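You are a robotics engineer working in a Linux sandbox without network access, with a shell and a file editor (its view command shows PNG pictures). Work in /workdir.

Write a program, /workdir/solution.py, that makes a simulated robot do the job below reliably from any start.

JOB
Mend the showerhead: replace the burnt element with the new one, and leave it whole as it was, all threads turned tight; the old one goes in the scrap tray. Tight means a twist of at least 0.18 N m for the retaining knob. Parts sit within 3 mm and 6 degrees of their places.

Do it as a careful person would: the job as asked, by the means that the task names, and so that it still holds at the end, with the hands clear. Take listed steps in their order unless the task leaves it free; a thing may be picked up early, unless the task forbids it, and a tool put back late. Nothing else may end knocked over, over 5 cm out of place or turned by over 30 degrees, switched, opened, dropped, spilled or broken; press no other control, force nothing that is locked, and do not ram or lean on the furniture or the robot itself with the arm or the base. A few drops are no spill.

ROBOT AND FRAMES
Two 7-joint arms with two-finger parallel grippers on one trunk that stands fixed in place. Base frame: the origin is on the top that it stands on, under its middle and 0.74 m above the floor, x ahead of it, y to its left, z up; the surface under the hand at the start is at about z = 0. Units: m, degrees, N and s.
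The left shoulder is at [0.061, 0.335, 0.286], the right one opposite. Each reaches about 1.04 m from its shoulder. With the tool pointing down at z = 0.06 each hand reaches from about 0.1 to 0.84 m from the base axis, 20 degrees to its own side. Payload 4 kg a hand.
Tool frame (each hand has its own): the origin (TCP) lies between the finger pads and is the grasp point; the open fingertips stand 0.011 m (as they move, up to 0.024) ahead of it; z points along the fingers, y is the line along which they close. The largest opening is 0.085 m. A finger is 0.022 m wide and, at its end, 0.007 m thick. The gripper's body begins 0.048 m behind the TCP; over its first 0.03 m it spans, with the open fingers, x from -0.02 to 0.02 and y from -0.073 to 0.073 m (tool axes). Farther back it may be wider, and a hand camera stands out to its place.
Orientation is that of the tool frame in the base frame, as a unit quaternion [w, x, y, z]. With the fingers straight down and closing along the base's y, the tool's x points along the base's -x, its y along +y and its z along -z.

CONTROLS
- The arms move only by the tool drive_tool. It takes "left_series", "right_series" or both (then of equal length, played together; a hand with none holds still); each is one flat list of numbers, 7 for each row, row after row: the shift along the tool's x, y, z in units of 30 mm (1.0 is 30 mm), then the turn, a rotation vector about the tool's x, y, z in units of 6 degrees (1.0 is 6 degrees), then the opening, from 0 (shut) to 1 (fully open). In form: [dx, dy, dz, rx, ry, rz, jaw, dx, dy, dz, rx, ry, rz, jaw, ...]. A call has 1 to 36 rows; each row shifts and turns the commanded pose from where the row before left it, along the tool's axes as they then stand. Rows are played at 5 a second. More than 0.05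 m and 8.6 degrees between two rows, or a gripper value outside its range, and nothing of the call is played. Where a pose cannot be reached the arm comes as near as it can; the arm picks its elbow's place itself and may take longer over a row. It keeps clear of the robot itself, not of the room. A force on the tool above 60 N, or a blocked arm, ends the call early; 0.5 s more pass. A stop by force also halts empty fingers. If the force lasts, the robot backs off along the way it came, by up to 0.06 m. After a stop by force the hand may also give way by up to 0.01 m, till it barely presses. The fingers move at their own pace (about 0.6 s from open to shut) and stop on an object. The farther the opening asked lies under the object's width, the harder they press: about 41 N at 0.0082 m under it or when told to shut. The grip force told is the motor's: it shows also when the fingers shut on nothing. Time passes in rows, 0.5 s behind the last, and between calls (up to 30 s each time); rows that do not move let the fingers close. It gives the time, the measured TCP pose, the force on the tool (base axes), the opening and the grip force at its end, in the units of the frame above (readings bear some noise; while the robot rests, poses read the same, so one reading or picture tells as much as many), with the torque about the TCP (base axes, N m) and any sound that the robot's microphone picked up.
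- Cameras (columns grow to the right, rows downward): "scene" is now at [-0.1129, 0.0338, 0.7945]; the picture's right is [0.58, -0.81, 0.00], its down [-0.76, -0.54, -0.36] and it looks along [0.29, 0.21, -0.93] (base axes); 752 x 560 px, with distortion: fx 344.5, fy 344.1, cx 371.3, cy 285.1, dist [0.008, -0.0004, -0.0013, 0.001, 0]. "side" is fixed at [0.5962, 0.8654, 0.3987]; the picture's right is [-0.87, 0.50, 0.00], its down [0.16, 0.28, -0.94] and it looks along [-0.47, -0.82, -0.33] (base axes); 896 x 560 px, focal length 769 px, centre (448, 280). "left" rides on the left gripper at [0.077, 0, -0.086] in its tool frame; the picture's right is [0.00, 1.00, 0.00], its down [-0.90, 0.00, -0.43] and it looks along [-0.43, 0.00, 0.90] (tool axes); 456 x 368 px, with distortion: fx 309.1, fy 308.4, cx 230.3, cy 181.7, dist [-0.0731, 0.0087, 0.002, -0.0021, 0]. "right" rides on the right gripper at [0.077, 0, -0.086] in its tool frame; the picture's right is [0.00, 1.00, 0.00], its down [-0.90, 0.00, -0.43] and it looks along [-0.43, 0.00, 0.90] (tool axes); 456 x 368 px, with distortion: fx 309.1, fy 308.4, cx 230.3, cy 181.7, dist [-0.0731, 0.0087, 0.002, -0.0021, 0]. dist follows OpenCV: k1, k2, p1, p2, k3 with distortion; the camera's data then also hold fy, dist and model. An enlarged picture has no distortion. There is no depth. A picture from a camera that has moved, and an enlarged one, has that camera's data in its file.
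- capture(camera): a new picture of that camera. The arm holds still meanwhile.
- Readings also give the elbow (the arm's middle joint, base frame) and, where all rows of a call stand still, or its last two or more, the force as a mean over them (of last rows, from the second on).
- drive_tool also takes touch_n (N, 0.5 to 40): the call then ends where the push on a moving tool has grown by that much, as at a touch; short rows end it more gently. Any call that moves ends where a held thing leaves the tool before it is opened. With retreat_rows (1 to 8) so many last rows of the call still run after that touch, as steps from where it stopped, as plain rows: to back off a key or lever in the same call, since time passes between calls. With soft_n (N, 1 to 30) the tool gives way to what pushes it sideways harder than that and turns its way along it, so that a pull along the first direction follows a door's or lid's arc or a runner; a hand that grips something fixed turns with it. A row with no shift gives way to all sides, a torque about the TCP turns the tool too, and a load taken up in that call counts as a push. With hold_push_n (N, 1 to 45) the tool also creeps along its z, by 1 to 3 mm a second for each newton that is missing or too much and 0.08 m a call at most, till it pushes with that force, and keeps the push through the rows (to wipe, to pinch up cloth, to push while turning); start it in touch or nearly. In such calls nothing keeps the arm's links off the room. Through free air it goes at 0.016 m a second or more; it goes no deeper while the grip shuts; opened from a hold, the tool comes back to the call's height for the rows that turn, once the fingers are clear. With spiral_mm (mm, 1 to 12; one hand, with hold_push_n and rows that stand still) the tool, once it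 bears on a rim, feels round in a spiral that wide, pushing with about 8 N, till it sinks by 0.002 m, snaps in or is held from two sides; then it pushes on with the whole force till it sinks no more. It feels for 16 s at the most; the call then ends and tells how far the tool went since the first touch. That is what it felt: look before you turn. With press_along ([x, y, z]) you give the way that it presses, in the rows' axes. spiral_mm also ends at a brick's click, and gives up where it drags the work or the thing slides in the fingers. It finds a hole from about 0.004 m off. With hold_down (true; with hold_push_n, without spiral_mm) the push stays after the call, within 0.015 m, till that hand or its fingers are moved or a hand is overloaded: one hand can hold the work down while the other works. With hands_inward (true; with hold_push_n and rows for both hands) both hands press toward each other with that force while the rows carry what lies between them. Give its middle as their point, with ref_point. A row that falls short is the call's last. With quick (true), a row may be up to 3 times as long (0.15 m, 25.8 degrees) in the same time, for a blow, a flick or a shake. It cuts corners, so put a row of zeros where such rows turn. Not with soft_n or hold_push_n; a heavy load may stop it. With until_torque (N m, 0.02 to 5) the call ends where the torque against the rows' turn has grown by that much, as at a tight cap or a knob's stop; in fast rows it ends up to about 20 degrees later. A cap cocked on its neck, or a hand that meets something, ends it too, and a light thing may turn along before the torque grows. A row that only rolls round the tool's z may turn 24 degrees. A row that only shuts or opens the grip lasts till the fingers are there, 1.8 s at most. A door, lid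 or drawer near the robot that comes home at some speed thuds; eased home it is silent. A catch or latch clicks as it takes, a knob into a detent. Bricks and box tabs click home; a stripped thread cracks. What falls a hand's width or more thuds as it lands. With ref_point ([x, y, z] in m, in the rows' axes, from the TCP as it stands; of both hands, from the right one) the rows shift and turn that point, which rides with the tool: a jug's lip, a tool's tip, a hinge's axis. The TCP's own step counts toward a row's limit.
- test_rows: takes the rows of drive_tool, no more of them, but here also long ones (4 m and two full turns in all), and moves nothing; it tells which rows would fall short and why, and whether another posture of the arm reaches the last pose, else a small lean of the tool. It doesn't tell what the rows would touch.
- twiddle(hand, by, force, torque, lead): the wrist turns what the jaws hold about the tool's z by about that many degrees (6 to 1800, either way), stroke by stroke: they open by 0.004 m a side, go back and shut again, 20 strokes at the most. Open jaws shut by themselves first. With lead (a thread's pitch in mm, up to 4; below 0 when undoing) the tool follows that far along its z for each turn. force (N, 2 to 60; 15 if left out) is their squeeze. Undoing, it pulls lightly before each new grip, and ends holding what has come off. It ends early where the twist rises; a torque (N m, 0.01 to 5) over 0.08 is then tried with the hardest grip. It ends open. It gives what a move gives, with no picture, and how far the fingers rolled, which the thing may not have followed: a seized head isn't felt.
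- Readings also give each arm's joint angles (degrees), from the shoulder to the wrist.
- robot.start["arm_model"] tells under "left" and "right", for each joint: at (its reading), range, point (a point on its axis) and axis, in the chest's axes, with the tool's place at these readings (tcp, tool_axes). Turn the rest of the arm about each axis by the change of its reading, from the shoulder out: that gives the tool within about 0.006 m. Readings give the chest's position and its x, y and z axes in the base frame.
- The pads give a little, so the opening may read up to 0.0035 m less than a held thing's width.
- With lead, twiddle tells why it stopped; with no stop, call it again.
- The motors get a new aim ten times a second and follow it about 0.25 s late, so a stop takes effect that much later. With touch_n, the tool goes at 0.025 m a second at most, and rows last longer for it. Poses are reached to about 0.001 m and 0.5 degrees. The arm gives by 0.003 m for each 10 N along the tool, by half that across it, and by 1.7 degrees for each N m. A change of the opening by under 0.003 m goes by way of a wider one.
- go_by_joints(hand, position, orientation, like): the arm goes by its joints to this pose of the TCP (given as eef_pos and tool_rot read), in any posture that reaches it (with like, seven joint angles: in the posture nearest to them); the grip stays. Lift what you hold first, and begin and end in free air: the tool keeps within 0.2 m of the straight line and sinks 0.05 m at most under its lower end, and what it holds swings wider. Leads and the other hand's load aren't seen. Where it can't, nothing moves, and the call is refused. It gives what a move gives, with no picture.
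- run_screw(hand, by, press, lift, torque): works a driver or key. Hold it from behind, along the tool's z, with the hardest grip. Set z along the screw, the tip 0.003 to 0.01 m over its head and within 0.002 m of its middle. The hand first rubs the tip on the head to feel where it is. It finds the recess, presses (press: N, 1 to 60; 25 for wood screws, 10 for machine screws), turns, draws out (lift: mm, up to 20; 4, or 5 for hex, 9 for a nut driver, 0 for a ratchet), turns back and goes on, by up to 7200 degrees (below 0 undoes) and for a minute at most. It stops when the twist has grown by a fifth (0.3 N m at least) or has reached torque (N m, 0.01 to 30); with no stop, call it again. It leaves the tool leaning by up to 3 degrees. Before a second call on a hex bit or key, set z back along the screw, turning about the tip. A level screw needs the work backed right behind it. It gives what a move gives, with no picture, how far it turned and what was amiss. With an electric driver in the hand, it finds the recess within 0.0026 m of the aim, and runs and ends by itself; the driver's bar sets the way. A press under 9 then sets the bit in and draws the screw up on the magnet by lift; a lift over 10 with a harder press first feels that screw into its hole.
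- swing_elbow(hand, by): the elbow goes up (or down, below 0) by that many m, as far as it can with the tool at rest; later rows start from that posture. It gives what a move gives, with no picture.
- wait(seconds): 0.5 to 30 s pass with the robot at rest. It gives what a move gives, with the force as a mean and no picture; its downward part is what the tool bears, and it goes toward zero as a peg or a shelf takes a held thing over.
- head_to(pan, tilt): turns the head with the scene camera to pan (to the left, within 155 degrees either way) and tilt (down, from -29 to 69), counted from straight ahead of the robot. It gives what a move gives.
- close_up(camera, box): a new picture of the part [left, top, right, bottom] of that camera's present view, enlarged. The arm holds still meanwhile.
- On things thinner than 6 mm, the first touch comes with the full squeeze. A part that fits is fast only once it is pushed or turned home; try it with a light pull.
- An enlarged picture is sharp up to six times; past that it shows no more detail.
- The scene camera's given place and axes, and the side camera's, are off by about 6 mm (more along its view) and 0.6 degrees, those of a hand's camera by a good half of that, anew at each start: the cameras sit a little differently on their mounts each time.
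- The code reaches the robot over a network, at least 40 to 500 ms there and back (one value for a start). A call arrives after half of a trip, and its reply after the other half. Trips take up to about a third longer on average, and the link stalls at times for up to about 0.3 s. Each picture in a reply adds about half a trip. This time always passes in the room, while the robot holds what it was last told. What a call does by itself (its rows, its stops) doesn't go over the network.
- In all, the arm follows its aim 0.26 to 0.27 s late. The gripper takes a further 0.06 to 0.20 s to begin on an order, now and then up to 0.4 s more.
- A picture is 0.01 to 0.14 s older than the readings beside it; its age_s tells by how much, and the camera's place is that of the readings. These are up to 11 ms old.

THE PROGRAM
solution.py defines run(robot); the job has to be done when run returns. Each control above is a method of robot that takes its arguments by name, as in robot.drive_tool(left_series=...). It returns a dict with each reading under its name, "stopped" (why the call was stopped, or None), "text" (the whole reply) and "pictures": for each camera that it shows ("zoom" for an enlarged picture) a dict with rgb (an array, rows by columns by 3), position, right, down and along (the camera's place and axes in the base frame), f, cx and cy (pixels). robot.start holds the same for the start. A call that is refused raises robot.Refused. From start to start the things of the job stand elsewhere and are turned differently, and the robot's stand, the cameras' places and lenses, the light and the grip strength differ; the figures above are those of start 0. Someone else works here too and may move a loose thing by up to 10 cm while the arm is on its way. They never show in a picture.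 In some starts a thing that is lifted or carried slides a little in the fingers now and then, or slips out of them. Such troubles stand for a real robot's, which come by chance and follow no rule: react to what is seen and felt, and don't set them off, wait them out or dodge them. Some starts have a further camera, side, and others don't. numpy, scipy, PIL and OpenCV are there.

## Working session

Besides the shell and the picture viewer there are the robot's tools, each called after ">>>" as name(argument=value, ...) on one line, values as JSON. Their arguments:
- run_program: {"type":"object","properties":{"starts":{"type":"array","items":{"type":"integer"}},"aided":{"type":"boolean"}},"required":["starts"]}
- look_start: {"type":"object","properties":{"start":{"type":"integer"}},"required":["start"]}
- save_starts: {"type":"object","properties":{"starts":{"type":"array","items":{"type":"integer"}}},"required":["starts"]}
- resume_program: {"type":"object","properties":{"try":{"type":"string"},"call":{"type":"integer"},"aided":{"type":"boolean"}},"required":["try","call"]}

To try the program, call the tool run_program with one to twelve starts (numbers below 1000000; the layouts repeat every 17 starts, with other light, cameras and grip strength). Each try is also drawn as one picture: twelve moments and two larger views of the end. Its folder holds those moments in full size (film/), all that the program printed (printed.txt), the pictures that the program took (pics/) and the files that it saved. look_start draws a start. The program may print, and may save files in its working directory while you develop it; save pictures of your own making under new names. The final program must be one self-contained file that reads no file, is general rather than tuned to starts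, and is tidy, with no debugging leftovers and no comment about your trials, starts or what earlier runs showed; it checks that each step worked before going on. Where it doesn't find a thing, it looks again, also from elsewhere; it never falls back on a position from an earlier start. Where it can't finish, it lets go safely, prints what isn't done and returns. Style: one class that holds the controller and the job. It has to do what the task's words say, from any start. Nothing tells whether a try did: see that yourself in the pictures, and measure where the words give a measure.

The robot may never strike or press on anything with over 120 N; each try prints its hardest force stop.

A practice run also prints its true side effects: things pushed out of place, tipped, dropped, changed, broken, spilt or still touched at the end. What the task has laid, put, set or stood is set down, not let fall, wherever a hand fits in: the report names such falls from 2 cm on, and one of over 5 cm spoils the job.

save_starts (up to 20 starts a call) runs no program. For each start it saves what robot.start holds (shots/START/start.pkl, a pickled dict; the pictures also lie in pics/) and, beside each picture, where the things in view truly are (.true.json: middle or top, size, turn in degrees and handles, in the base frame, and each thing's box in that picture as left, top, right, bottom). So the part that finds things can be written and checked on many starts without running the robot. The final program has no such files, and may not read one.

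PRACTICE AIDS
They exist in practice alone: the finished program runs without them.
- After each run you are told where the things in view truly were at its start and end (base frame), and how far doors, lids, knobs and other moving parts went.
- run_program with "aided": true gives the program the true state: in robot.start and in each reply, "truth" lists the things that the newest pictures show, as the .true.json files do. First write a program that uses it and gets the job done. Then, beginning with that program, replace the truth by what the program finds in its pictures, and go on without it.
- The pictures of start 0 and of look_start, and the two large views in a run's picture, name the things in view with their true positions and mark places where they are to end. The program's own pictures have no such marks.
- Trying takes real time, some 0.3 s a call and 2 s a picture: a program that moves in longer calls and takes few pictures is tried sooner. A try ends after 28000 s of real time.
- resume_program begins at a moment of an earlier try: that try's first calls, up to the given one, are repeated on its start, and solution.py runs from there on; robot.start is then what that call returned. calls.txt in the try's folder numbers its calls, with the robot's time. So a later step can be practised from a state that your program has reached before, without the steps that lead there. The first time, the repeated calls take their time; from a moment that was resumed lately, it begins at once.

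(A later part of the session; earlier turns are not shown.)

```bash
cd /workdir && cat src/e_find.py
```

```text
    # ------------------------------------------------------------ finding things

    @staticmethod
    def chroma(view):
        """The logs of red and of blue over green, and that of green."""
        return np.dstack([view.log[..., ::2] - view.log[..., 1:2], view.log[..., 1]])

    def learn_table_colour(self, hand, views):
        """The table's colour in this hand's camera: the most common one on the plane of the table."""
        points = self.grid(0.4, 0.01)
        points = points[points[:, 0] > 0.0]
        samples = np.vstack([
            self.sample(self.chroma(view), self.project(view, points[self.visible(view, points, self.fingers(view))]))
            for view in views])
        counts, reds, blues = np.histogram2d(*samples.T[:2], bins=np.arange(-1.0, 1.0, 0.03))
        red, blue = np.unravel_index(ndimage.gaussian_filter(counts, 1.0).argmax(), counts.shape)
        near = np.linalg.norm(samples[:, :2] - [reds[red], blues[blue]] - 0.015, axis=1) < 0.1
        self.table_colour[hand] = np.median(samples[near], axis=0)

    def coloured(self, view, colour):
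        """A picture that is 1 where the view has this colour."""
        *middle, tolerance, darkest, lightest = COLOURS[colour]
        shades = self.chroma(view) - self.table_colour[view.hand]
        return ((np.linalg.norm(shades[..., :2] - middle, axis=2) < tolerance)
                & (shades[..., 2] > darkest) & (shades[..., 2] < lightest)).astype(np.float32)

    def seat(self, name, rod=None):
        """Where the foot of the body or of a part is when it sits on the showerhead."""
        return np.r_[(self.rod if rod is None else rod)[:2], 0.0 if name == "body" else PARTS[name].seat]

    def held_pose(self, hand):
        """The foot and the axis of what a hand holds."""
        tcp, tool = self.measured(hand)
        return tcp + tool @ self.held[hand].foot, tool @ self.held[hand].axis

    def hiders(self, hand, name, foot):
        """The solids that may hide a thing at this place from a hand's camera."""
        held = self.held[hand]
        solids = self.solids(held.name, *self.held_pose(hand)) if held else []
        solids += [(np.r_[arm.base, 0.0], UP, 0.3, 0.046) for arm in self.arms.values()]
        rod = foot if name in ("body", "pipe", *self.stack) else self.rod
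        for other in ("body", *self.stack) if rod is not None else ():
            solids += self.solids(other, self.seat(other, rod)) if other != name else []
        return solids

    def face_points(self, name):
        height, inner, outer = SHAPES[name].face
        return np.array([[*(self.heading(30.0 * k) * (outer if k % 2 else inner)), height] for k in range(12)])

    def has_colour(self, view, name, foot):
        points = foot + self.face_points(name)
        points = points[self.visible(view, points, [*self.fingers(view), *self.hiders(view.hand, name, foot)])]
        colour = self.sample(self.coloured(view, SHAPES[name].colour), self.project(view, points))
        return len(points) >= 3 and colour.mean() > 0.45

    def confirm(self, view, name, foot, reach, rises=None):
        """The fit of an upright thing that is expected within reach of a place, if it is there; else None."""
        rises = rises or ([0.0] if view.hand in self.mount else CAMERA_DOUBT)
        found = self.fit_standing(view, name, foot, reach, self.hiders(view.hand, name, foot), rises)
        good = found.score > GOOD_FIT and found.points >= 25 and self.has_colour(view, name, found.foot)
        return found if good else None

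    def foot_on_rod(self, view, name):
        """Where the foot of a part on the rod is, at its seat or above it; None if it is not there."""
        foot, hiders = self.seat(name), self.hiders(view.hand, name, self.rod)
        shift, _ = self.search(view, name, foot, UP, np.arange(-0.003, 0.016, 0.0005)[:, None] * UP, hiders)
        found = self.fit(view, name, foot + shift, UP, np.eye(3, 6) * [[0.0005], [0.0005], [0.005]], hiders)
        return found.foot if found.score > GOOD_FIT and self.has_colour(view, name, found.foot) else None

    def find(self, view, name, height):
        """The best fit of an upright thing with its foot at this height, anywhere in the picture; else None."""
        shape, (rows, columns) = SHAPES[name], view.rgb.shape[:2]
        pixels = np.mgrid[0:columns:2, 0:rows:2].reshape(2, -1).T
        feet = self.on_plane(view, pixels, (height + shape.face[0]) * UP) - shape.face[0] * UP
        possible = (np.abs(feet[:, 0] - 0.25) < 0.3) & (np.abs(feet[:, 1]) < 0.62)
        taken = [(place, PARTS[other].radius) for other, place in self.loose.items() if other != name]
        if self.rod is not None and name not in ("body", *self.stack):
            taken.append((self.rod, 0.055))
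        for place, radius in taken:
            possible &= np.linalg.norm(feet[:, :2] - place[:2], axis=1) > radius
        feet = feet[possible]
        colour = self.sample(self.coloured(view, shape.colour), self.project(view, feet[:, None] + self.face_points(name)))
        feet = feet[colour.mean(1) > 0.5]
        if len(feet) == 0:
            return None
        circle = np.array([[*self.heading(angle), 0.0] for angle in np.arange(0.0, 360.0, 18.0)])
        rings = [z * UP + radius * circle for z, radius in shape.rings if z > shape.face[0] - 0.006]
        ways = np.tile(np.cross(UP, circle), (len(rings), 1))
        scores = self.edge_support(view, feet[:, None] + np.vstack(rings), ways).mean(1)
        fits = []
        while scores.max() > 0.15 and len(fits) < 4:
            foot = feet[scores.argmax()]
            scores[np.linalg.norm(feet - foot, axis=1) < 0.012] = 0.0
            fits.append(self.confirm(view, name, foot, 0.004, CAMERA_DOUBT[1:4]))
        return max(filter(None, fits), key=self.merit, default=None)

    def fit_pipe(self, view, rod):
        """The direction in which the pipe leaves the showerhead, and the merit of that fit."""
        foot, hiders = np.r_[rod[:2], PIPE_HEIGHT], self.hiders(view.hand, "pipe", rod)
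        pale, blocking = self.coloured(view, "pale"), [*hiders, *self.fingers(view)]

        def stripe(angle):
            along, aside = np.r_[self.heading(angle), 0.0], np.r_[self.heading(angle + 90.0), 0.0]
            points = foot + np.linspace(0.07, 0.115, 8)[:, None, None] * along + np.outer([-0.02, -0.008, 0.008, 0.02], aside)
            shown = self.visible(view, points.reshape(-1, 3), blocking).reshape(-1, 4)
            return (self.sample(pale, self.project(view, points)) * shown * [-1, 1, 1, -1]).sum()

        def support(angle):
            return self.edge_support(view, *self.outline(view, "pipe", foot, np.r_[self.heading(angle), 0.0], hiders)).sum()

        rough = max(range(-180, 180, 3), key=stripe)
        if stripe(rough) < 3.0:
            return rough, 0.0
        angle = max(rough + np.arange(-5.0, 5.1, 0.7), key=support)
        freedom = [[0, 0, 0, 0, 0, 0.05], [0.001, 0, 0, 0, 0, 0], [0, 0.001, 0, 0, 0, 0]]
        found = self.fit(view, "pipe", foot, np.r_[self.heading(angle), 0.0], freedom, hiders)
        return self.bearing(found.foot[:2] + 0.1 * found.axis[:2] - rod[:2]), self.merit(found)

    def find_tray(self, view, colour):
        """The cells of the map that a tray of this colour covers, as far as the picture shows it; else None."""
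        points = np.dstack([self.map_points(), np.full(MAP_SHAPE, TRAY_HEIGHT / 2.0)])
        cells = self.sample(self.coloured(view, colour), self.project(view, points)) > 0.5
        labels, count = ndimage.label(ndimage.binary_opening(cells, iterations=2))
        if count == 0:
            return None
        hull = cv2.convexHull(np.argwhere(labels == np.bincount(labels[labels > 0]).argmax())[:, ::-1].astype(np.int32))
        short, long = sorted(MAP_CELL * np.array(cv2.minAreaRect(hull)[1]))
        return cv2.fillConvexPoly(np.zeros(MAP_SHAPE, np.uint8), hull, 1) > 0 if 0.06 < short and long < 0.19 else None

    # -------------------------------------------------------- filling in the map

    def unhidden(self, view):
        """A picture that is 0 where the hand and the things with known places cover the table."""
        solids = self.fingers(view) + self.hiders(view.hand, None, None)
        if self.rod is not None:
            solids += self.solids("pipe", np.r_[self.rod, PIPE_HEIGHT], np.r_[self.heading(self.pipe), 0.0])
        for name, place in self.loose.items():
            solids += self.solids(name, place)
        mask = np.ones(view.rgb.shape[:2], np.float32)
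        angles = np.linspace(0.0, 2.0 * np.pi, 16, endpoint=False)[:, None]
        for foot, axis, length, radius in solids:
            first, second = self.across(axis)
            ring = foot + (radius + 0.01) * (np.cos(angles) * first + np.sin(angles) * second)
            pixels = self.project(view, np.vstack([ring - 0.005 * axis, ring + (length + 0.01) * axis]))
            cv2.fillConvexPoly(mask, cv2.convexHull(np.clip(pixels, -1e4, 1e4).astype(np.int32)), 0.0)
        return mask

    def strange_cells(self, view):
        """The cells, apart from those round the showerhead, where a picture shows neither table nor a known thing."""
        strange = cv2.erode(1.0 - self.coloured(view, "nearly table"), np.ones((4, 4))) * self.unhidden(view)
        cells = self.sample(strange, self.project(view, np.dstack([self.map_points(), np.zeros(MAP_SHAPE)]))) > 0.5
        from_rod, from_pipe = self.showerhead_distance()
        return cells & (from_rod > 0.085) & (from_pipe > 0.045)

    def add_to_map(self, view):
        """Where a picture shows the bare table, nothing stands anywhere along the line of sight."""
        bare = cv2.erode(self.coloured(view, "table"), np.ones((5, 5))) * self.unhidden(view)
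        for level, height in enumerate(OPEN_LEVELS):
            pixels = self.project(view, np.dstack([self.map_points(), np.full(MAP_SHAPE, height)]))
            self.open_at[level] |= self.sample(bare, pixels) > 0.5
        self.covered |= self.strange_cells(view)
        for colour in ("red", "yellow"):
            cells = self.find_tray(view, colour)
            if cells is not None:
                self.in_tray |= cells
        self.open_at[0] &= ~self.in_tray
        self.update_ground()

    def update_ground(self):
        """Heights from the lines of sight. What ends the bare table ahead, like the leaflet, rises from its edge."""
        carved = np.where(self.open_at.any(0), OPEN_LEVELS[self.open_at.argmax(0)], CLUTTER_HEIGHT) * self.covered
        ahead = self.map_points()[..., 0]
        edge = np.maximum((ahead * ndimage.binary_opening(self.open_at[0], np.ones((1, 7)))).max(0), LEAFLET_FROM)
        self.ground = np.maximum(carved, np.minimum(LEAFLET_SLOPE * (ahead - edge), LEAFLET_HEIGHT))
        near_tray = ndimage.binary_dilation(self.in_tray, iterations=3)
        self.ground[near_tray] = np.minimum(self.ground[near_tray], TRAY_HEIGHT)
        self.ground[self.in_tray] = TRAY_HEIGHT

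    # --------------------------------------------------------------- calibration

    def fit_mount(self, hand, views, name, foot):
        """The correction of a camera's place with which its pictures of one thing agree; None if they don't."""
        mount, doubt = np.zeros(6), np.array([0.0035, 0.0035, 0.006] + [0.006] * 3 + [0.02] * 2)

        def errors(unknowns):
            changes, columns = unknowns * doubt, [unknowns * 0.3]
            for view, scale, points, normals, targets, weights in sights:
                self.remount(view, changes[:6])
                misses = ((self.project(view, foot + np.r_[changes[6:], 0.0] + points) - targets) * normals).sum(1)
                columns.append(np.arcsinh(misses * scale / 0.0002) * np.sqrt(8.0 * weights / weights.sum()))
            return np.concatenate(columns)

        for reach, rises in ((0.018, CAMERA_DOUBT), (0.003, [0.0])):
            fits = [(view, self.confirm(view, name, foot, reach, rises)) for view in views]
            fits = [(view, found) for view, found in fits if found and found.score > SURE_FIT - 0.05]
            if len(fits) < 3:
                return None
            sights = []
            for view, found in fits:
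                points, *rest = self.matches(view, name, found.foot, UP, self.hiders(hand, name, found.foot), 0.0006)
                sights.append((view, np.linalg.norm(found.foot - view.origin) / view.focal[0], points - found.foot, *rest))
            changes = optimize.least_squares(errors, np.r_[mount, 0.0, 0.0] / doubt).x * doubt
            mount, foot = changes[:6], foot + np.r_[changes[6:], 0.0]
            for view in views:
                self.remount(view, mount)
        return mount if max(np.linalg.norm(found.foot - foot) for _, found in fits) < 0.0015 else None

    def fit_held(self, hand):
        """See how the part sits between the fingers. Tell whether it was seen."""
        held = self.held[hand]
        part, (foot, axis), (tcp, tool) = PARTS[held.name], self.held_pose(hand), self.measured(hand)
        view = self.close_up(hand, foot + part.height / 2.0 * axis, part.radius + 0.022)
        shifts = self.grid(0.016, 0.001, tool[:, 0], tool[:, 2])
        sliding = np.c_[(tool * [0.005, 0.0005, 0.005]).T, np.zeros((3, 3))]
        tipping = np.vstack([sliding, np.r_[np.zeros(3), 0.03 * tool[:, 1]]])
        fits = []
        for lean in HELD_LEANS[:1] if held.name == "knob" else HELD_LEANS:
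            leaning = self.turn(np.radians(lean) * tool[:, 1]) @ axis
            lowered = foot + part.height * (axis - leaning)
            shift, _ = self.search(view, held.name, lowered, leaning, shifts)
            found = self.fit(view, held.name, lowered + shift, leaning, tipping if lean else sliding)
            fits.append((found.score - (TILT_DOUBT + 0.003 * abs(lean) if lean else 0.0), found))
        found = max(fits, key=lambda fit: fit[0])[1]
        if found.score > GOOD_FIT:
            held.foot, held.axis = tool.T @ (found.foot - tcp), tool.T @ found.axis
        return found.score > GOOD_FIT
```

```bash
cd /workdir && cat src/f_look.py
```

```text
    # ------------------------------------------------------------------- looking

    def look_around(self, hand, poses):
        """Pictures from a hand's place of rest and from those of the poses that it can reach."""
        self.go_to_rest(OTHER[hand])
        self.go_to_rest(hand)
        yield self.capture(hand)
        for x, y, z, turn, tilt in poses:
            pose = np.array([x, y * SIDE[hand], z, 180.0 + turn * SIDE[hand], tilt])
            way = self.route(hand, pose, pose)
            if way is not None:
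                self.drive(hand, way + [pose])
                yield self.capture(hand)

    def look_again(self, hand):
        """Pictures from where the hand is, from higher up, and then from all over the table."""
        yield self.capture(hand)
        start = self.aim[hand]
        for aside in (0.0, 0.08, -0.08):
            pose = self.raised(start + np.r_[aside * self.heading(start[3] + 90.0), 0.0, 0.0, -start[4]], 0.33)
            way = self.route(hand, pose, pose)
            if way is not None:
                self.drive(hand, way + [pose])
                yield self.capture(hand)
        for poses in SURVEYS:
            for looker in (hand, OTHER[hand]):
                yield from self.look_around(looker, poses)

    def find_showerhead(self, view):
        """The merit of the fit, the place of the rod and the direction of the pipe; else None."""
        name = self.top_shape()
        if "knob" in self.stack:
            knob = self.find(view, "knob", PARTS["knob"].seat)
            found = knob and self.confirm(view, name, self.seat(name, knob.foot), 0.012)
        else:
            found = self.find(view, name, self.seat(name)[2])
        if not found or found.score < SURE_FIT:
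            return None
        pipe, merit = self.fit_pipe(view, found.foot)
        return (self.merit(found) + merit, found.foot[:2], pipe) if merit > 0.1 else None

    def find_loose(self, view, name):
        """The fit of a part that stands on the table or in a tray; else None."""
        found = self.find(view, name, TRAY_FLOOR / 2.0)
        if not found or found.score < SURE_FIT:
            return None
        found.foot[2] = TRAY_FLOOR / 2.0
        return found

    def find_scrap_tray(self, view):
        cells = self.find_tray(view, "red")
        return cells if cells is not None and self.depth(cells).max() > 0.042 else None

    def shows_scrap(self, view):
        """Whether something as dark and as large as the burnt element is in the scrap tray."""
        points = np.c_[self.map_points()[self.tray], np.full(self.tray.sum(), TRAY_HEIGHT)]
        points = points[self.visible(view, points, self.fingers(view))]
        return np.sum(self.sample(self.coloured(view, "dark"), self.project(view, points)) > 0.5) > 15

    def survey(self):
        """Find the showerhead, the new element and the scrap tray, and map the table."""
        for hand in HANDS:
            self.move_to_height(hand, max(self.aim[hand][2], 0.36))
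        for hand in sorted(HANDS, key=lambda hand: -SIDE[hand] * self.aim[hand][1]):
            self.go_to_rest(hand)
        views = []
        for poses in SURVEYS:
            for hand in HANDS:
                views += self.look_around(hand, poses)
                self.learn_table_colour(hand, [view for view in views if view.hand == hand])
            heads = list(filter(None, map(self.find_showerhead, views)))
            if heads:
                _, self.rod, self.pipe = max(heads, key=lambda head: head[0])
            elements = list(filter(None, (self.find_loose(view, "new element") for view in views)))
            trays = [cells for cells in map(self.find_scrap_tray, views) if cells is not None]
            if heads and elements and trays:
                self.loose["new element"] = max(elements, key=self.merit).foot
                self.tray = max(trays, key=np.sum)
                for view in views:
                    self.add_to_map(view)
                return
        things = (("the showerhead", heads), ("the new element", elements), ("the scrap tray", trays))
        raise RuntimeError(" and ".join(name for name, found in things if not found) + " could not be found")

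    def search_for(self, hand, name, finder):
        """What the finder makes of the first picture that shows the thing."""
        for view in self.look_again(hand):
            found = finder(view)
            if found is not None:
                return found
        raise RuntimeError(f"the {name} could not be found")

    def calibrate(self, hand, name, foot):
        """Look at a thing from two heights and several sides, to learn where the camera sits on the hand."""
        start, views = self.aim[hand], []
        middle, radius = foot + SHAPES[name].face[0] * UP, max(radius for _, radius in SHAPES[name].rings) + 0.018
        for rise, turn in ((0.06, 0.0), (0.0, 0.0), (0.0, 64.0), (0.0, -64.0)):
            for share in (1.0, 0.5):
                pose = start + share * np.array([0.0, 0.0, rise, turn, 0.0])
                way = self.route(hand, pose, pose)
                if way is not None:
                    self.drive(hand, way + [pose])
                    views.append(self.close_up(hand, middle, radius))
                    break
        self.travel(hand, start)
        mount = self.fit_mount(hand, views, name, foot)
        if mount is None:
            raise RuntimeError(f"the pictures of the {hand} camera do not agree")
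        self.mount[hand] = mount

    def top_shape(self):
        return "rose" if "rose" in self.stack else "body"

    def measure_rod(self, radius=0.07):
        """Measure the rod's place from where the worker is. Give the picture, or None if the rod is not there."""
        name = self.top_shape()
        view = self.close_up(self.worker, np.r_[self.rod, SHAPES[name].face[0] + self.seat(name)[2]], radius)
        found = self.confirm(view, name, self.seat(name), 0.016)
        if found:
            self.rod = found.foot[:2]
        return view if found else None

    def follow_showerhead(self):
        _, self.rod, self.pipe = self.search_for(self.worker, "showerhead", self.find_showerhead)

    def hover_pose(self):
        """The pose in which the worker hovers over the rod."""
        pose = self.over_rod(self.worker, self.rod_yaw)
        if pose is None:
            raise RuntimeError(f"the {self.worker} hand can not get at the showerhead")
        self.rod_yaw = pose[3]
        return self.raised(pose, self.hover_height(self.worker))

    def hover_height(self, hand):
        return max(HOVER_HEIGHT, self.travel_height(hand))

    def view_showerhead(self):
        """Bring the worker over the showerhead and measure it. A wide load stays aside, out of the camera's way."""
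        hand = self.worker
        radius = PARTS[self.held[hand].name].radius if self.held[hand] else 0.0
        for _ in range(3):
            self.go_to_rest(OTHER[hand])
            hover = self.hover_pose()
            aside = hover + np.r_[(radius + 0.015) * self.heading(hover[3]), 0.0, 0.0, 0.0]
            if radius < 0.03 or not self.try_travel(hand, aside, hover):
                self.travel(hand, hover, self.raised(hover, PARTS["new element"].seat + PARTS["new element"].grip))
            if self.measure_rod():
                if hand not in self.mount:
                    self.calibrate(hand, self.top_shape(), self.seat(self.top_shape()))
                    continue
                return
            self.follow_showerhead()
        raise RuntimeError("the showerhead could not be measured")

    def find_on_rod(self, name):
        """Look for a part on the rod, from other sides too if need be. Give its foot, or None."""
        hand, part = self.worker, PARTS[name]
        self.go_to_rest(OTHER[hand])
        for turn in (60.0, -120.0, 60.0):
            self.travel(hand, self.hover_pose())
            self.measure_rod()
            foot = self.foot_on_rod(self.close_up(hand, self.seat(name) + part.height * UP, part.radius + 0.015), name)
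            if foot is not None:
                return foot
            self.rod_yaw += turn
        return None

    def find_lost(self):
        """Look for the part that has left the fingers: on the rod if it was over it, and else on the table."""
        hand, name, place = self.lost
        if np.linalg.norm(place[:2] - self.rod) < 0.03:
            self.stack += [] if name in self.stack else [name]
            if self.find_on_rod(name) is None:
                self.stack.remove(name)
        if name not in self.stack:
            self.loose[name] = self.search_for(hand, name, partial(self.find_loose, name=name)).foot
        self.lost = None

    def view_pipe(self):
        """Measure the showerhead with its pipe from above, and end over the rod with the elbow up."""
        hand = self.worker
        for _ in range(3):
            self.go_to_rest(OTHER[hand])
            hover = self.hover_pose()
            high = self.raised(hover + np.r_[0.04 * self.heading(self.pipe), 0.0, 0.0, 0.0], 0.27)
            if not self.travel_by_joints(hand, high, hover, ELBOW_CHOICES):
                self.travel(hand, high, hover)
            view = self.measure_rod(radius=0.13)
            pipe, merit = self.fit_pipe(view, self.rod) if view else (None, 0.0)
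            if merit > 0.1:
                self.pipe = pipe
                return self.view_showerhead()
            self.follow_showerhead()
        raise RuntimeError("the showerhead's pipe could not be measured")

    def is_bare(self, hand, place, radius):
        """Look at the table round a place, and enter in the map what stands there."""
        distance = np.linalg.norm(self.map_points() - place[:2], axis=-1)
        taken = self.strange_cells(self.capture(hand)) & (distance < radius + 0.03)
        self.open_at &= ~taken
        self.covered |= taken
        self.update_ground()
        return np.sum(taken & (distance < radius)) < 3
```

```bash
cd /workdir && cat src/g_handle.py
```

```text
    # ---------------------------------------------------------- handling the parts

    def grip_height(self, name, tilt):
        """The TCP's height over a part's foot; a leaning hand reaches deeper."""
        return PARTS[name].grip - 0.00023 * abs(tilt)

    def open_for(self, name):
        return (PARTS[name].width + FINGER_ROOM) / FULL_OPENING

    def holds(self, hand, name):
        return abs(self.state[hand + "_width"] - PARTS[name].width) < 0.0045

    def grasp(self, hand, name, foot):
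        """Come down on a part, as the hand is now turned, and shut the fingers on it."""
        yaw, tilt = self.aim[hand][3:]
        pose = np.r_[foot + self.grip_height(name, tilt) * UP, yaw, tilt]
        self.jaw[hand] = self.open_for(name)
        self.drive(hand, [self.aim[hand]] + self.line(self.aim[hand], self.raised(pose, pose[2] + 0.028), step=0.03))
        if self.move(hand, pose, step=0.005, touch_n=6.0) and self.aim[hand][2] > pose[2] + 0.002:
            raise RuntimeError(f"the fingers met something on the way down to the {name}")
        self.set_jaw(hand, 0.0)
        if not self.holds(hand, name):
            self.set_jaw(hand, PARTS[name].width + FINGER_ROOM)
            raise RuntimeError(f"the fingers missed the {name}")
        tcp, tool = self.measured(hand)
        self.held[hand] = SimpleNamespace(name=name, foot=tool.T @ (foot - tcp) * [1.0, 0.0, 1.0],
                                          axis=self.tool_axes(pose).T @ UP)

    def let_go(self, hand):
        """Open the fingers, and tell where the part's foot stands."""
        foot = self.held_pose(hand)[0]
        name, self.held[hand] = self.held[hand].name, None
        self.set_jaw(hand, PARTS[name].width + FINGER_ROOM)
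        return foot

    def upright_tilt(self, hand):
        """The hand's tilt at which what it holds stands upright."""
        axis = self.held[hand].axis
        return np.degrees(np.arctan2(axis[0], -axis[2]))

    def carrying_pose(self, hand, foot, yaw, lean=0.0):
        """The pose in which the held part has its foot at this place."""
        pose = np.array([0.0, 0.0, 0.0, yaw, self.upright_tilt(hand) + lean])
        pose[:3] = foot - self.tool_axes(pose) @ self.held[hand].foot
        return pose

    def lower(self, hand, pose, slowly_from):
        """Lower the held part to the pose, slowly from this far above. Tell how much higher it came to rest."""
        self.move(hand, self.raised(pose, pose[2] + slowly_from), step=0.025)
        self.move(hand, self.raised(pose, pose[2] - 0.006), step=0.004, touch_n=4.0)
        return self.measured(hand)[0][2] - pose[2]

    def lift(self, hand, foot_height):
        rise = foot_height - self.held_pose(hand)[0][2]
        self.move_to_height(hand, self.aim[hand][2] + max(rise, 0.0), step=0.008)

    def reach_for(self, hand, name, tilts):
        """The cost and the pose for grasping a loose part; else None."""
        foot = self.loose[name]
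        like = self.parked_yaw.get((hand, name))
        choices = [choice for tilt in tilts
                   for choice in self.pose_choices(hand, foot, foot[2] + self.grip_height(name, tilt), like, [tilt])]
        return (self.best_pose(hand, choices, self.room([name]))
                or self.best_pose(hand, [(cost + 2.0, pose) for cost, pose in choices], self.room([name, "clutter"])))

    def pick_up(self, hand, name, pose):
        """Look at a loose part and take it. Tell False if it turned out to be elsewhere."""
        self.go_to_rest(OTHER[hand])
        self.travel(hand, self.raised(pose, HOVER_HEIGHT), pose)
        foot, part = self.loose[name], PARTS[name]
        for _ in range(2):
            view = self.close_up(hand, foot + part.height * UP, part.radius + 0.03)
            found = self.confirm(view, name, foot, 0.016, [-0.001, 0.001] if hand in self.mount else None)
            if not found:
                self.loose[name] = self.search_for(hand, name, partial(self.find_loose, name=name)).foot
                return False
            if hand in self.mount:
                break
            self.calibrate(hand, name, np.r_[found.foot[:2], foot[2]])
        foot = np.r_[found.foot[:2], np.clip(found.foot[2], 0.0, TRAY_FLOOR)]
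        self.grasp(hand, name, foot)
        del self.loose[name]
        self.lift(hand, foot[2] + 0.03)
        return True

    def fetch(self, hand, name):
        """Take a loose part with the hand upright. One that can't be had so is first put on a free place."""
        for _ in range(5):
            if self.held[OTHER[hand]]:
                self.park(OTHER[hand], taker=hand)
            if self.held[hand] and (self.held[hand].name != name or abs(self.upright_tilt(hand)) > MOST_TILT):
                self.park(hand, taker=hand)
            if self.held[hand]:
                return
            upright = self.reach_for(hand, name, [0.0])
            options = [(upright[0] - 1.5, hand, upright[1])] if upright else []
            if not upright or upright[0] > 1.5:
                for helper, extra in ((hand, 0.0), (OTHER[hand], 1.0)):
                    found = self.reach_for(helper, name, GRASP_TILTS)
                    options += [(found[0] + extra, helper, found[1])] if found else []
            if not options:
                raise RuntimeError(f"neither hand can get at the {name}")
            _, helper, pose = min(options, key=lambda option: option[0])
            self.pick_up(helper, name, pose)
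        raise RuntimeError(f"the {name} could not be picked up")

    def free_place(self, hand, taker):
        """The pose for setting the held part on the bare table, clear of the holder's way and where taker gets at it."""
        name, points, room = self.held[hand].name, self.map_points(), self.room()
        part, tilt = PARTS[name], self.upright_tilt(hand)
        spare = self.depth(self.open_at[0] & (self.heights() == 0.0)) - part.radius
        from_rod, from_way = self.showerhead_distance(HOLDER_WAY)
        cost = 3.0 * from_rod + 50.0 * (np.maximum(0.028 - spare, 0.0) + np.maximum(0.075 + part.radius - from_way, 0.0))
        cost += 10.0 * spare
        cost[(spare < 0.01) | (from_way < 0.035 + part.radius) | (points[..., 0] < 0.02 + part.radius)] = np.inf
        if "new element" in self.loose:
            cost[np.linalg.norm(points - self.loose["new element"][:2], axis=-1) < 0.06 + part.radius] = np.inf
        best = (np.inf, None)
        while cost.min() < best[0]:
            cell = np.unravel_index(cost.argmin(), MAP_SHAPE)
            place, place_cost = points[cell], cost[cell]
            cost[np.linalg.norm(points - place, axis=-1) < 0.025] = np.inf
            found = self.best_pose(hand, self.pose_choices(hand, place, self.grip_height(name, tilt), None, [tilt]), room)
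            taken = found and (found if (taker, tilt) == (hand, 0.0) else self.best_pose(
                taker, self.pose_choices(taker, place, part.grip), room))
            if taken and place_cost + taken[0] + found[0] - abs(tilt) / 15.0 < best[0]:
                best = (place_cost + taken[0] + found[0] - abs(tilt) / 15.0, found[1])
        if best[1] is None:
            raise RuntimeError(f"there is no free place for the {name}")
        return best[1]

    def park(self, hand, taker):
        """Set the held part down on a free place."""
        name = self.held[hand].name
        for _ in range(4):
            pose = self.free_place(hand, taker)
            place = np.r_[pose[:2], 0.0]
            self.go_to_rest(OTHER[hand])
            self.travel(hand, self.raised(pose, self.hover_height(hand)), pose)
            if not self.is_bare(hand, place, PARTS[name].radius + 0.005):
                continue
            self.fit_held(hand)
            if self.lower(hand, self.carrying_pose(hand, place, pose[3]), 0.022) < 0.005:
                self.loose[name] = self.let_go(hand) * [1.0, 1.0, 0.0]
                self.parked_yaw[hand, name] = pose[3]
                return
            self.open_at[0] &= np.linalg.norm(self.map_points() - place[:2], axis=-1) > PARTS[name].radius
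        raise RuntimeError(f"the {name} could not be set down")

    def reach_tray(self, hand):
        """The cost and the pose for standing the burnt element in the scrap tray; else None."""
        depth = self.depth(self.tray)
        height = TRAY_FLOOR + PARTS["burnt element"].grip
        cells = [cell for cell in map(tuple, np.argwhere(depth > min(0.04, depth.max() - 0.008))) if not np.any(np.mod(cell, 2))]
        choices = [(cost + 30.0 * (depth.max() - depth[cell]), pose) for cell in cells[::len(cells) // 12 + 1]
                   for cost, pose in self.pose_choices(hand, self.map_points()[cell], height, None, TRAY_TILTS)[::2]]
        return self.best_pose(hand, choices, self.room(["burnt element"]))

    # ----------------------------------------------------------- holding the pipe

    def hold_pipe(self):
        """Take the pipe with the other hand while the worker waits over the rod."""
        hand, holder = self.worker, OTHER[self.worker]
        self.view_pipe()
        plan = self.plan_hold(hand, self.joints(hand), self.aim[hand])
        if plan is None:
            self.worker = None
            raise RuntimeError("the hands have no room to work at the showerhead together")
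        self.move(hand, np.r_[self.rod, HOVER_HEIGHT, plan.wait_yaw, 0.0])
        self.jaw[holder] = PIPE_OPENING / FULL_OPENING
        planned, grip = self.rod, self.pipe_pose(plan.lean)
        plan.retreat = self.pipe_pose(plan.lean, PIPE_APPROACH)
        if not self.travel_by_joints(holder, plan.retreat, grip, [plan.elbow_out]):
            raise RuntimeError(f"the {holder} hand has no free way to the pipe")
        self.hold = plan
        if not self.measure_rod() or np.linalg.norm(self.rod - planned) > 0.004:
            raise RuntimeError("the showerhead has been moved")
        self.move(holder, self.pipe_pose(plan.lean, 0.04))
        if self.move(holder, grip, step=0.006, touch_n=6.0):
            raise RuntimeError("the fingers met something on the way to the pipe")
        if abs(self.set_jaw(holder, 0.0) - PIPE_WIDTH) > 0.004:
            raise RuntimeError("the fingers missed the pipe")
        view = self.measure_rod()
        if not view:
            raise RuntimeError("the showerhead could not be measured")
        return view

    def release_pipe(self):
        """Raise the worker to where it waits, and take the holder away."""
        hand, holder = OTHER[self.hold.holder], self.hold.holder
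        waiting = np.r_[self.aim[hand][:3], self.hold.wait_yaw, self.aim[hand][4]]
        self.move(hand, waiting)
        self.move_to_height(hand, max(waiting[2], self.hover_height(hand)), step=0.03)
        self.set_jaw(holder, PIPE_OPENING)
        self.move(holder, self.hold.retreat, step=0.03)
        self.hold = None
        self.go_to_rest(holder)

    # ------------------------------------------------------------------ the knob

    def grasp_knob(self, view):
        """Take the knob where the picture shows it on its thread. Give its place."""
        foot = self.foot_on_rod(view, "knob")
        if foot is None:
            raise RuntimeError("the knob is not on the rod")
        foot[2] = np.clip(foot[2], PARTS["knob"].seat, THREAD_START)
        self.grasp(self.worker, "knob", foot)
        self.held[self.worker].foot = PARTS["knob"].grip * UP
        return foot

    def turn_knob(self, foot, yaw, step=ROLL_STEP, **options):
        """Turn the held knob along its thread. Give its new place, and whether the torque ended the turn."""
        hand = self.worker
        start = self.aim[hand][3]
        yaws = np.linspace(start, yaw, 1 + int(np.ceil(abs(yaw - start) / step - 1e-6)))
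        follow = self.carrying_pose(hand, foot + PITCH * (yaw - start) / 360.0 * UP, yaw)
        stopped = self.drive(hand, [*(self.carrying_pose(hand, foot, turned) for turned in yaws), follow], **options)
        return foot + PITCH * (self.aim[hand][3] - start) / 360.0 * UP, stopped

    def regrip_knob(self, foot, yaw):
        """Open the fingers, roll the hand to this yaw and take the knob again, in its middle."""
        hand, grip = self.worker, PARTS["knob"].grip
        start = np.r_[foot + grip * UP, self.aim[hand][3], 0.0]
        roll = [self.aim[hand], *self.line(self.aim[hand], start), start,
                *self.line(start, np.r_[start[:3], yaw, 0.0], turn=ROLL_STEP)]
        self.held[hand] = None
        self.drive(hand, roll + roll[-1:] * 2, [self.open_for("knob")] * len(roll) + [0.0] * 2)
        if not self.holds(hand, "knob"):
            raise RuntimeError("the fingers missed the knob")
        self.held[hand] = SimpleNamespace(name="knob", foot=grip * UP, axis=-UP)

    def knob_is_on_thread(self):
        """Try the held knob with a light pull."""
        hand = self.worker
        rest = self.aim[hand]
        for rise in (0.002, 0.004):
            self.drive(hand, [self.raised(rest, rest[2] + rise)] * 3)
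            pull = -self.mean_force(hand)[2]
            if pull > 3.0:
                break
        self.drive(hand, [rest])
        return pull > 3.0

    def twist(self):
        """The torque with which the knob resists being tightened."""
        readings = [self.state[self.worker + "_ft_torque"][2]]
        readings += [self.call("wait", seconds=0.5)[self.worker + "_ft_torque"][2] for _ in range(2)]
        return np.median(readings)

    def tighten_knob(self, foot):
        """Turn the seated knob on, slowly, as far as the pads take it along. Give its place, and whether it is tight."""
        hand, (low, high) = self.worker, self.hold.stroke
        for _ in range(3):
            if self.aim[hand][3] < low + LAST_TURN:
                self.regrip_knob(foot, min(low + 2.0 * LAST_TURN, high))
            foot, _ = self.turn_knob(foot, self.aim[hand][3] - LAST_TURN, step=5.0)
            twist = self.twist()
            if twist >= TIGHT_TORQUE or twist < TIGHT_TORQUE / 2.0:
                break
        return foot, twist >= TIGHT_TORQUE

    def try_thread(self, place, yaw):
        """Set the held knob on the rod at this place and turn it under a light push. Tell whether the thread took."""
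        hand, foot = self.worker, np.r_[place, THREAD_START]
        rest = self.lower(hand, self.carrying_pose(hand, foot, yaw), 0.014)
        pressed = max(min(rest - 0.0015, -0.001), rest - 0.005)
        self.turn_knob(foot + pressed * UP, yaw - THREAD_TURN, step=8.0)
        self.move_to_height(hand, self.measured(hand)[0][2])
        if self.knob_is_on_thread():
            return True
        self.lift(hand, THREAD_START + 0.014)
        return False

    def start_thread(self):
        """Get the held knob onto its thread, trying round the rod's middle if need be."""
        hand = self.worker
        yaw = max(self.hold.wait_yaw, self.hold.stroke[0] + THREAD_TURN)
        for radius, count in THREAD_SEARCHES:
            self.move(hand, np.r_[self.rod, HOVER_HEIGHT, yaw, 0.0], step=0.008, still=1)
            self.measure_rod()
            self.fit_held(hand)
            places = [self.rod] + [self.rod + radius * self.heading(yaw + 360.0 * k / count) for k in range(count)]
            if any(self.try_thread(place, yaw) for place in places):
                return
        raise RuntimeError("the knob did not take on the thread")
```

```bash
cd /workdir && cat src/h_job.py; cat d1.py; cat ed.py; cat mkdev.sh
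```

```text
    # ------------------------------------------------------------------- the job

    def choose_worker(self):
        """The worker is the hand that leaves the other the most room and best reaches the element and the tray."""
        merits = {}
        for hand in HANDS:
            hover = self.over_rod(hand)
            joints = None if hover is None else self.posture(hand, hover)
            plan = None if joints is None else self.plan_hold(hand, joints, hover)
            if plan:
                errands = [self.reach_tray(hand)] + [self.reach_for(hand, name, [0.0]) for name in self.loose]
                merits[hand] = plan.score - sum(0.1 * found[0] if found else 0.6 for found in errands)
        if not merits:
            raise RuntimeError("the hands have no room to work at the showerhead together")
        self.worker, self.rod_yaw = max(merits, key=merits.get), None

    def unscrew_knob(self):
        hand = self.worker
        if "knob" in self.stack:
            foot = self.grasp_knob(self.hold_pipe())
            low, high = self.hold.stroke
            while True:
                foot, _ = self.turn_knob(foot, high)
                if foot[2] > PARTS["knob"].seat + 0.005 and not self.knob_is_on_thread():
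                    break
                if foot[2] > ROD_TOP + 0.002:
                    raise RuntimeError("the knob does not come off")
                self.regrip_knob(foot, low)
            if self.move_to_height(hand, self.aim[hand][2] + 0.016, step=0.003, touch_n=5.0):
                raise RuntimeError("the knob is still on its thread")
            self.stack.remove("knob")
            self.release_pipe()
        if self.held[hand]:
            self.park(hand, taker=hand)

    def take_off(self, name):
        hand = self.worker
        if name in self.stack:
            self.view_showerhead()
            self.grasp(hand, name, self.seat(name))
            self.lift(hand, ROD_TOP + 0.008)
            self.stack.remove(name)
        if self.held[hand]:
            self.park(hand, taker=hand)

    def pull_element(self):
        hand, name = self.worker, "burnt element"
        if name in self.stack:
            self.hold_pipe()
            self.grasp(hand, name, self.seat(name))
            self.move_to_height(hand, self.aim[hand][2] + 0.012, step=0.002)
            self.lift(hand, ROD_TOP + 0.008)
            self.stack.remove(name)
            self.release_pipe()

    def scrap_element(self):
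        name = "burnt element"
        self.pull_element()
        for _ in range(4):
            for hand in (self.worker, OTHER[self.worker]):
                found = self.reach_tray(hand)
                if found:
                    break
            else:
                raise RuntimeError("neither hand can get at the scrap tray")
            self.fetch(hand, name)
            pose = found[1]
            self.travel(hand, self.raised(pose, self.hover_height(hand)), pose)
            tray = self.find_scrap_tray(self.capture(hand))
            if tray is None or self.depth(tray)[self.map_cells(pose)] < 0.03:
                self.tray = self.search_for(hand, "scrap tray", self.find_scrap_tray)
                self.in_tray |= self.tray
                self.update_ground()
                continue
            foot = np.r_[pose[:2], TRAY_FLOOR + PARTS[name].radius * np.sin(np.radians(abs(pose[4])))]
            if abs(self.lower(hand, self.carrying_pose(hand, foot, pose[3], pose[4]), 0.03)) < 0.005:
                self.loose[name] = np.r_[self.let_go(hand)[:2], TRAY_FLOOR]
                self.move_to_height(hand, HOVER_HEIGHT, step=0.03, still=1)
                if not self.shows_scrap(self.capture(hand)):
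                    raise RuntimeError("the burnt element is not to be seen in the scrap tray")
                return
        raise RuntimeError("the burnt element could not be set down in the scrap tray")

    def put_on(self, name):
        hand = self.worker
        if name not in self.stack:
            self.fetch(hand, name)
            for _ in range(3):
                self.view_showerhead()
                self.fit_held(hand)
                pose = self.carrying_pose(hand, self.seat(name), self.rod_yaw)
                height = self.lower(hand, pose, ROD_TOP + 0.018 - PARTS[name].seat)
                if name == "new element" and height < 0.008:
                    self.move(hand, self.raised(pose, pose[2] - 0.008), step=0.002, touch_n=20.0)
                    height = self.measured(hand)[0][2] - pose[2]
                if height < SEAT_TOLERANCE:
                    break
                self.lift(hand, ROD_TOP + 0.018)
            else:
                raise RuntimeError(f"the {name} did not go onto the rod")
            self.let_go(hand)
            self.stack.append(name)
        self.check_seat(name)

    def check_seat(self, name):
        """See that the part sits in its place. One that hangs too high on the rod is taken off again."""
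        hand, foot = self.worker, self.find_on_rod(name)
        if foot is None:
            self.stack.remove(name)
            self.lost = (hand, name, self.seat(name))
            raise RuntimeError(f"the {name} is not to be seen on the rod")
        if np.linalg.norm(foot - self.seat(name)) > SEAT_TOLERANCE:
            if name != "knob":
                self.grasp(hand, name, foot)
                self.lift(hand, ROD_TOP + 0.018)
                self.stack.remove(name)
            raise RuntimeError(f"the {name} does not sit in its place")

    def screw_knob(self):
        hand = self.worker
        if "knob" not in self.stack:
            self.fetch(hand, "knob")
        view = self.hold_pipe()
        if "knob" in self.stack:
            foot = self.grasp_knob(view)
        else:
            self.start_thread()
            self.stack.append("knob")
            foot = np.r_[self.rod, THREAD_START]
        low, high = self.hold.stroke
        turned, tight = 0.0, False
        while not tight:
            if turned > MOST_TURNS * 360.0:
                raise RuntimeError("the knob does not become tight")
            foot[2] = max(foot[2], PARTS["knob"].seat)
            self.regrip_knob(foot, high)
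            foot, stopped = self.turn_knob(foot, low, until_torque=SEATING_TORQUE)
            turned += max(high - self.aim[hand][3], LAST_TURN)
            if stopped:
                foot, tight = self.tighten_knob(foot)
        self.let_go(hand)
        self.release_pipe()
        self.check_seat("knob")

    def recover(self):
        """Get the hands into free air. What is on the rod stays there."""
        for hand in HANDS:
            held = self.held[hand]
            if held and (held.name in self.stack or not self.holds(hand, held.name)):
                foot = self.let_go(hand)
                if held.name not in self.stack:
                    self.lost = (hand, held.name, foot)
        if self.hold:
            hand = OTHER[self.hold.holder]
            if not self.held[hand]:
                self.set_jaw(hand, PARTS["knob"].width + FINGER_ROOM)
            self.move_to_height(hand, max(self.aim[hand][2], ROD_TOP + 0.012 + PARTS["knob"].grip), step=0.008)
            self.release_pipe()
        for hand in HANDS:
            self.move_to_height(hand, max(self.aim[hand][2], self.hover_height(hand)), step=0.01)

    def withdraw(self):
        """Set down what is still held, and take both hands away."""
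        for hand in HANDS:
            if self.held[hand]:
                self.park(hand, taker=hand)
        for hand in HANDS:
            self.go_to_rest(hand)

    def steps(self):
        covers = ("rose", "strainer", "chamber")
        return [("find the showerhead, the new element and the scrap tray", self.survey),
                ("unscrew the knob", self.unscrew_knob),
                *((f"take off the {name}", partial(self.take_off, name)) for name in covers),
                ("move the burnt element to the scrap tray", self.scrap_element),
                *((f"put on the {name}", partial(self.put_on, name)) for name in ("new element", *covers[::-1])),
                ("screw the knob tight", self.screw_knob)]

    def attempt(self, action):
        """Do something; if it goes wrong, say why and tell False."""
        try:
            action()
            return True
        except (RuntimeError, self.robot.Refused) as trouble:
            print(f"Trouble: {trouble}.")
            return False

    def get_ready(self):
        if self.worker is None and self.tray is not None:
            self.choose_worker()
        if self.lost:
            self.find_lost()

    def do_step(self, action):
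        for _ in range(TRIES):
            if self.attempt(self.get_ready) and self.attempt(action):
                return True
            self.attempt(self.recover)
        return False

    def mend(self):
        steps = self.steps()
        while steps and self.do_step(steps[0][1]):
            steps.pop(0)
        self.attempt(self.withdraw)
        print("Not done: " + "; ".join(words for words, _ in steps) + "." if steps else "The showerhead is mended.")


def run(robot):
    Mender(robot).mend()


# ---------------------------------------------------------------- dev harness
import pickle, re, time, traceback, zlib, base64
np.set_printoptions(precision=1, suppress=True, linewidth=200, legacy='1.25')
TN = {"knob": "retaining knob", "rose": "spray rose", "strainer": "strainer disc", "chamber": "heating chamber",
      "body": "shower body"}
RESUME = None
STOP = None


class Dev(Mender):
    n = 0
    step = 0
    quiet = False
    truth = {}

    def note(s, *a):
        with open('log.txt', 'a') as f:
            print(f"{s.n:3d} {s.state['time']:6.1f}", *a, file=f)

    def call(s, control, **k):
        s.n += 1
        try:
            r = super().call(control, **k)
        except s.robot.Refused as e:
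            s.note('REFUSED', control, str(e)[:200]); raise
        if r.get('pictures'):
            s.truth = {t['name']: t for t in r.get('truth') or []}
        h = re.findall(r'heard[^\n]*', r['text'])
        if h: s.note('HEARD', h)
        if r['stopped'] and 'asked' not in r['stopped'] or 'out of reach' in r['text']: s.note('STOP', r['text'][:600])
        for hand in HANDS:
            if s.held[hand] and not s.holds(hand, s.held[hand].name): s.note('LOST', hand, s.held[hand].name, r[hand + '_width'], r['text'][:300])
        return r

    def true(s, name):
        t = s.truth.get(TN.get(name, name))
        if t is None: return None
        xy = np.array(t['centre'][:2]) + (.036 * s.heading(t['yaw']) if name == 'body' else 0)
        return np.r_[xy, t.get('foot_top_z', [np.nan])[0]]

    def fit_standing(s, *a, **k):
        s.last = super().fit_standing(*a, **k); return s.last

    def find(s, *a):
        s.quiet = True; r = super().find(*a); s.quiet = False
        if r: s.note(' find', a[1], r.foot * 1000, round(r.score, 2), r.points)
        return r

    def fit(s, *a):
        s.last = super().fit(*a); return s.last

    def foot_on_rod(s, view, name):
        r = super().foot_on_rod(view, name); t = s.true(name)
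        s.note(' onrod' if r is not None else ' NOTONROD', name, round(s.last.score, 2), s.last.points, '' if r is None else (r - s.seat(name)) * 1000, '' if t is None or r is None else f'err {(r - t) * 1000}')
        return r

    def confirm(s, view, name, foot, reach, rises=None):
        r = super().confirm(view, name, foot, reach, rises)
        if not s.quiet:
            t = s.true(name); f = s.last
            s.note(' see' if r else ' NOSEE', name, f.foot * 1000, 'moved', (f.foot - foot) * 1000, round(f.score, 2), f.points,
                   '' if t is None else f'err {(f.foot - t) * 1000}')
        return r

    def fit_mount(s, hand, *a):
        s.quiet = True; r = super().fit_mount(hand, *a); s.quiet = False
        s.note(' mount', hand, len(a[0]), r if r is None else r * 1000); return r

    def fit_held(s, hand):
        r = super().fit_held(hand); h = s.held[hand]; t = s.true(h.name)
        s.note(' held' if r else ' NOHELD', h.name, h.foot * 1000, round(s.upright_tilt(hand), 1),
               '' if t is None else f'err {(s.held_pose(hand)[0] - t) * 1000}')
        return r

    def grasp(s, hand, name, foot):
        super().grasp(hand, name, foot); s.note(' grasp', hand, name, s.aim[hand][3:], s.held[hand].foot * 1000, s.state[hand + '_width'], s.state[hand + '_force'])

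    def lower(s, hand, pose, f):
        r = super().lower(hand, pose, f); s.note(' lower', pose[:3] * 1000, pose[3:], round(r * 1000, 1), s.state[hand + '_force']); return r

    def let_go(s, hand):
        n = s.held[hand].name; r = super().let_go(hand); s.note(' letgo', n, r * 1000); return r

    def twist(s):
        r = super().twist(); s.note(' twist', round(s.aim[s.worker][3], 1), r); return r

    def knob_is_on_thread(s):
        r = super().knob_is_on_thread(); s.note(' onthread', r, round(s.aim[s.worker][2] * 1000, 1)); return r

    def turn_knob(s, foot, yaw, step=ROLL_STEP, **o):
        y = s.aim[s.worker][3]; r = super().turn_knob(foot, yaw, step, **o); w = s.worker
        if abs(yaw - y) > 4: s.note(' turn', round(y), round(s.aim[w][3]), round(r[0][2] * 1000, 1), r[1], s.state[w + '_force'], s.state[w + '_ft_torque'], s.state[w + '_width'])
        return r

    def plan_hold(s, *a):
        r = super().plan_hold(*a); s.note(' plan', a[0], r and (round(r.score, 2), r.elbow_out, r.lean, round(r.wait_yaw), np.round(r.stroke))); return r

    def is_bare(s, *a):
        r = super().is_bare(*a)
        if not r: s.note(' NOTBARE', a[1] * 1000)
        return r

    def attempt(s, action):
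        try:
            action(); return True
        except (RuntimeError, s.robot.Refused) as e:
            print(f"{s.n} Trouble: {e}."); s.note('TROUBLE', e); return False

    def mend(s):
        steps = s.steps()
        while s.step < len(steps) and s.step != STOP:
            d = {k: v for k, v in s.__dict__.items() if k not in ('robot', 'last')}
            d['state'] = {k: v for k, v in s.state.items() if k not in ('pictures', 'truth')}
            open(f'state_{s.step}_{s.n}.pkl', 'wb').write(zlib.compress(pickle.dumps(d)))
            s.note('STEP', s.step, steps[s.step][0], s.worker)
            if not s.do_step(steps[s.step][1]): break
            s.step += 1
        if s.step != STOP: s.attempt(s.withdraw)
        s.note('END', s.step); print('END', s.step, 'of', len(steps))


def run(robot):
    if RESUME:
        s = Dev.__new__(Dev); s.__dict__.update(pickle.loads(zlib.decompress(base64.b64decode(RESUME)))); s.robot = robot; s.state.update(robot.start)
    else:
        s = Dev(robot)
    try:
        s.mend()
    except Exception:
        s.note('CRASH', traceback.format_exc()); print('CRASH', traceback.format_exc()[-300:])
A,B,C,D,E,F,Gh,H=['src/'+x for x in('a_head.py','b_arm.py','c_plan.py','d_see.py','e_find.py','f_look.py','g_handle.py','h_job.py')]
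def sub(f,a,b,n=1):
    s=open(f).read(); assert s.count(a)==n,(f,a,s.count(a)); open(f,'w').write(s.replace(a,b))
def method(f,name,new):
    import re
    s=open(f).read(); m=re.search(r'(    @staticmethod\n)?    def '+name+r'\(.*?(?=\n\n    (def |@|# ---)|\n\n\ndef |\n?\Z)',s,re.S); assert m,name
    open(f,'w').write(s[:m.start()]+new.strip('\n')+s[m.end():] if new else s[:m.start()-2]+s[m.end():])
#!/bin/sh
# dev build: real source + harness
cat src/*.py $1 > solution.py
```

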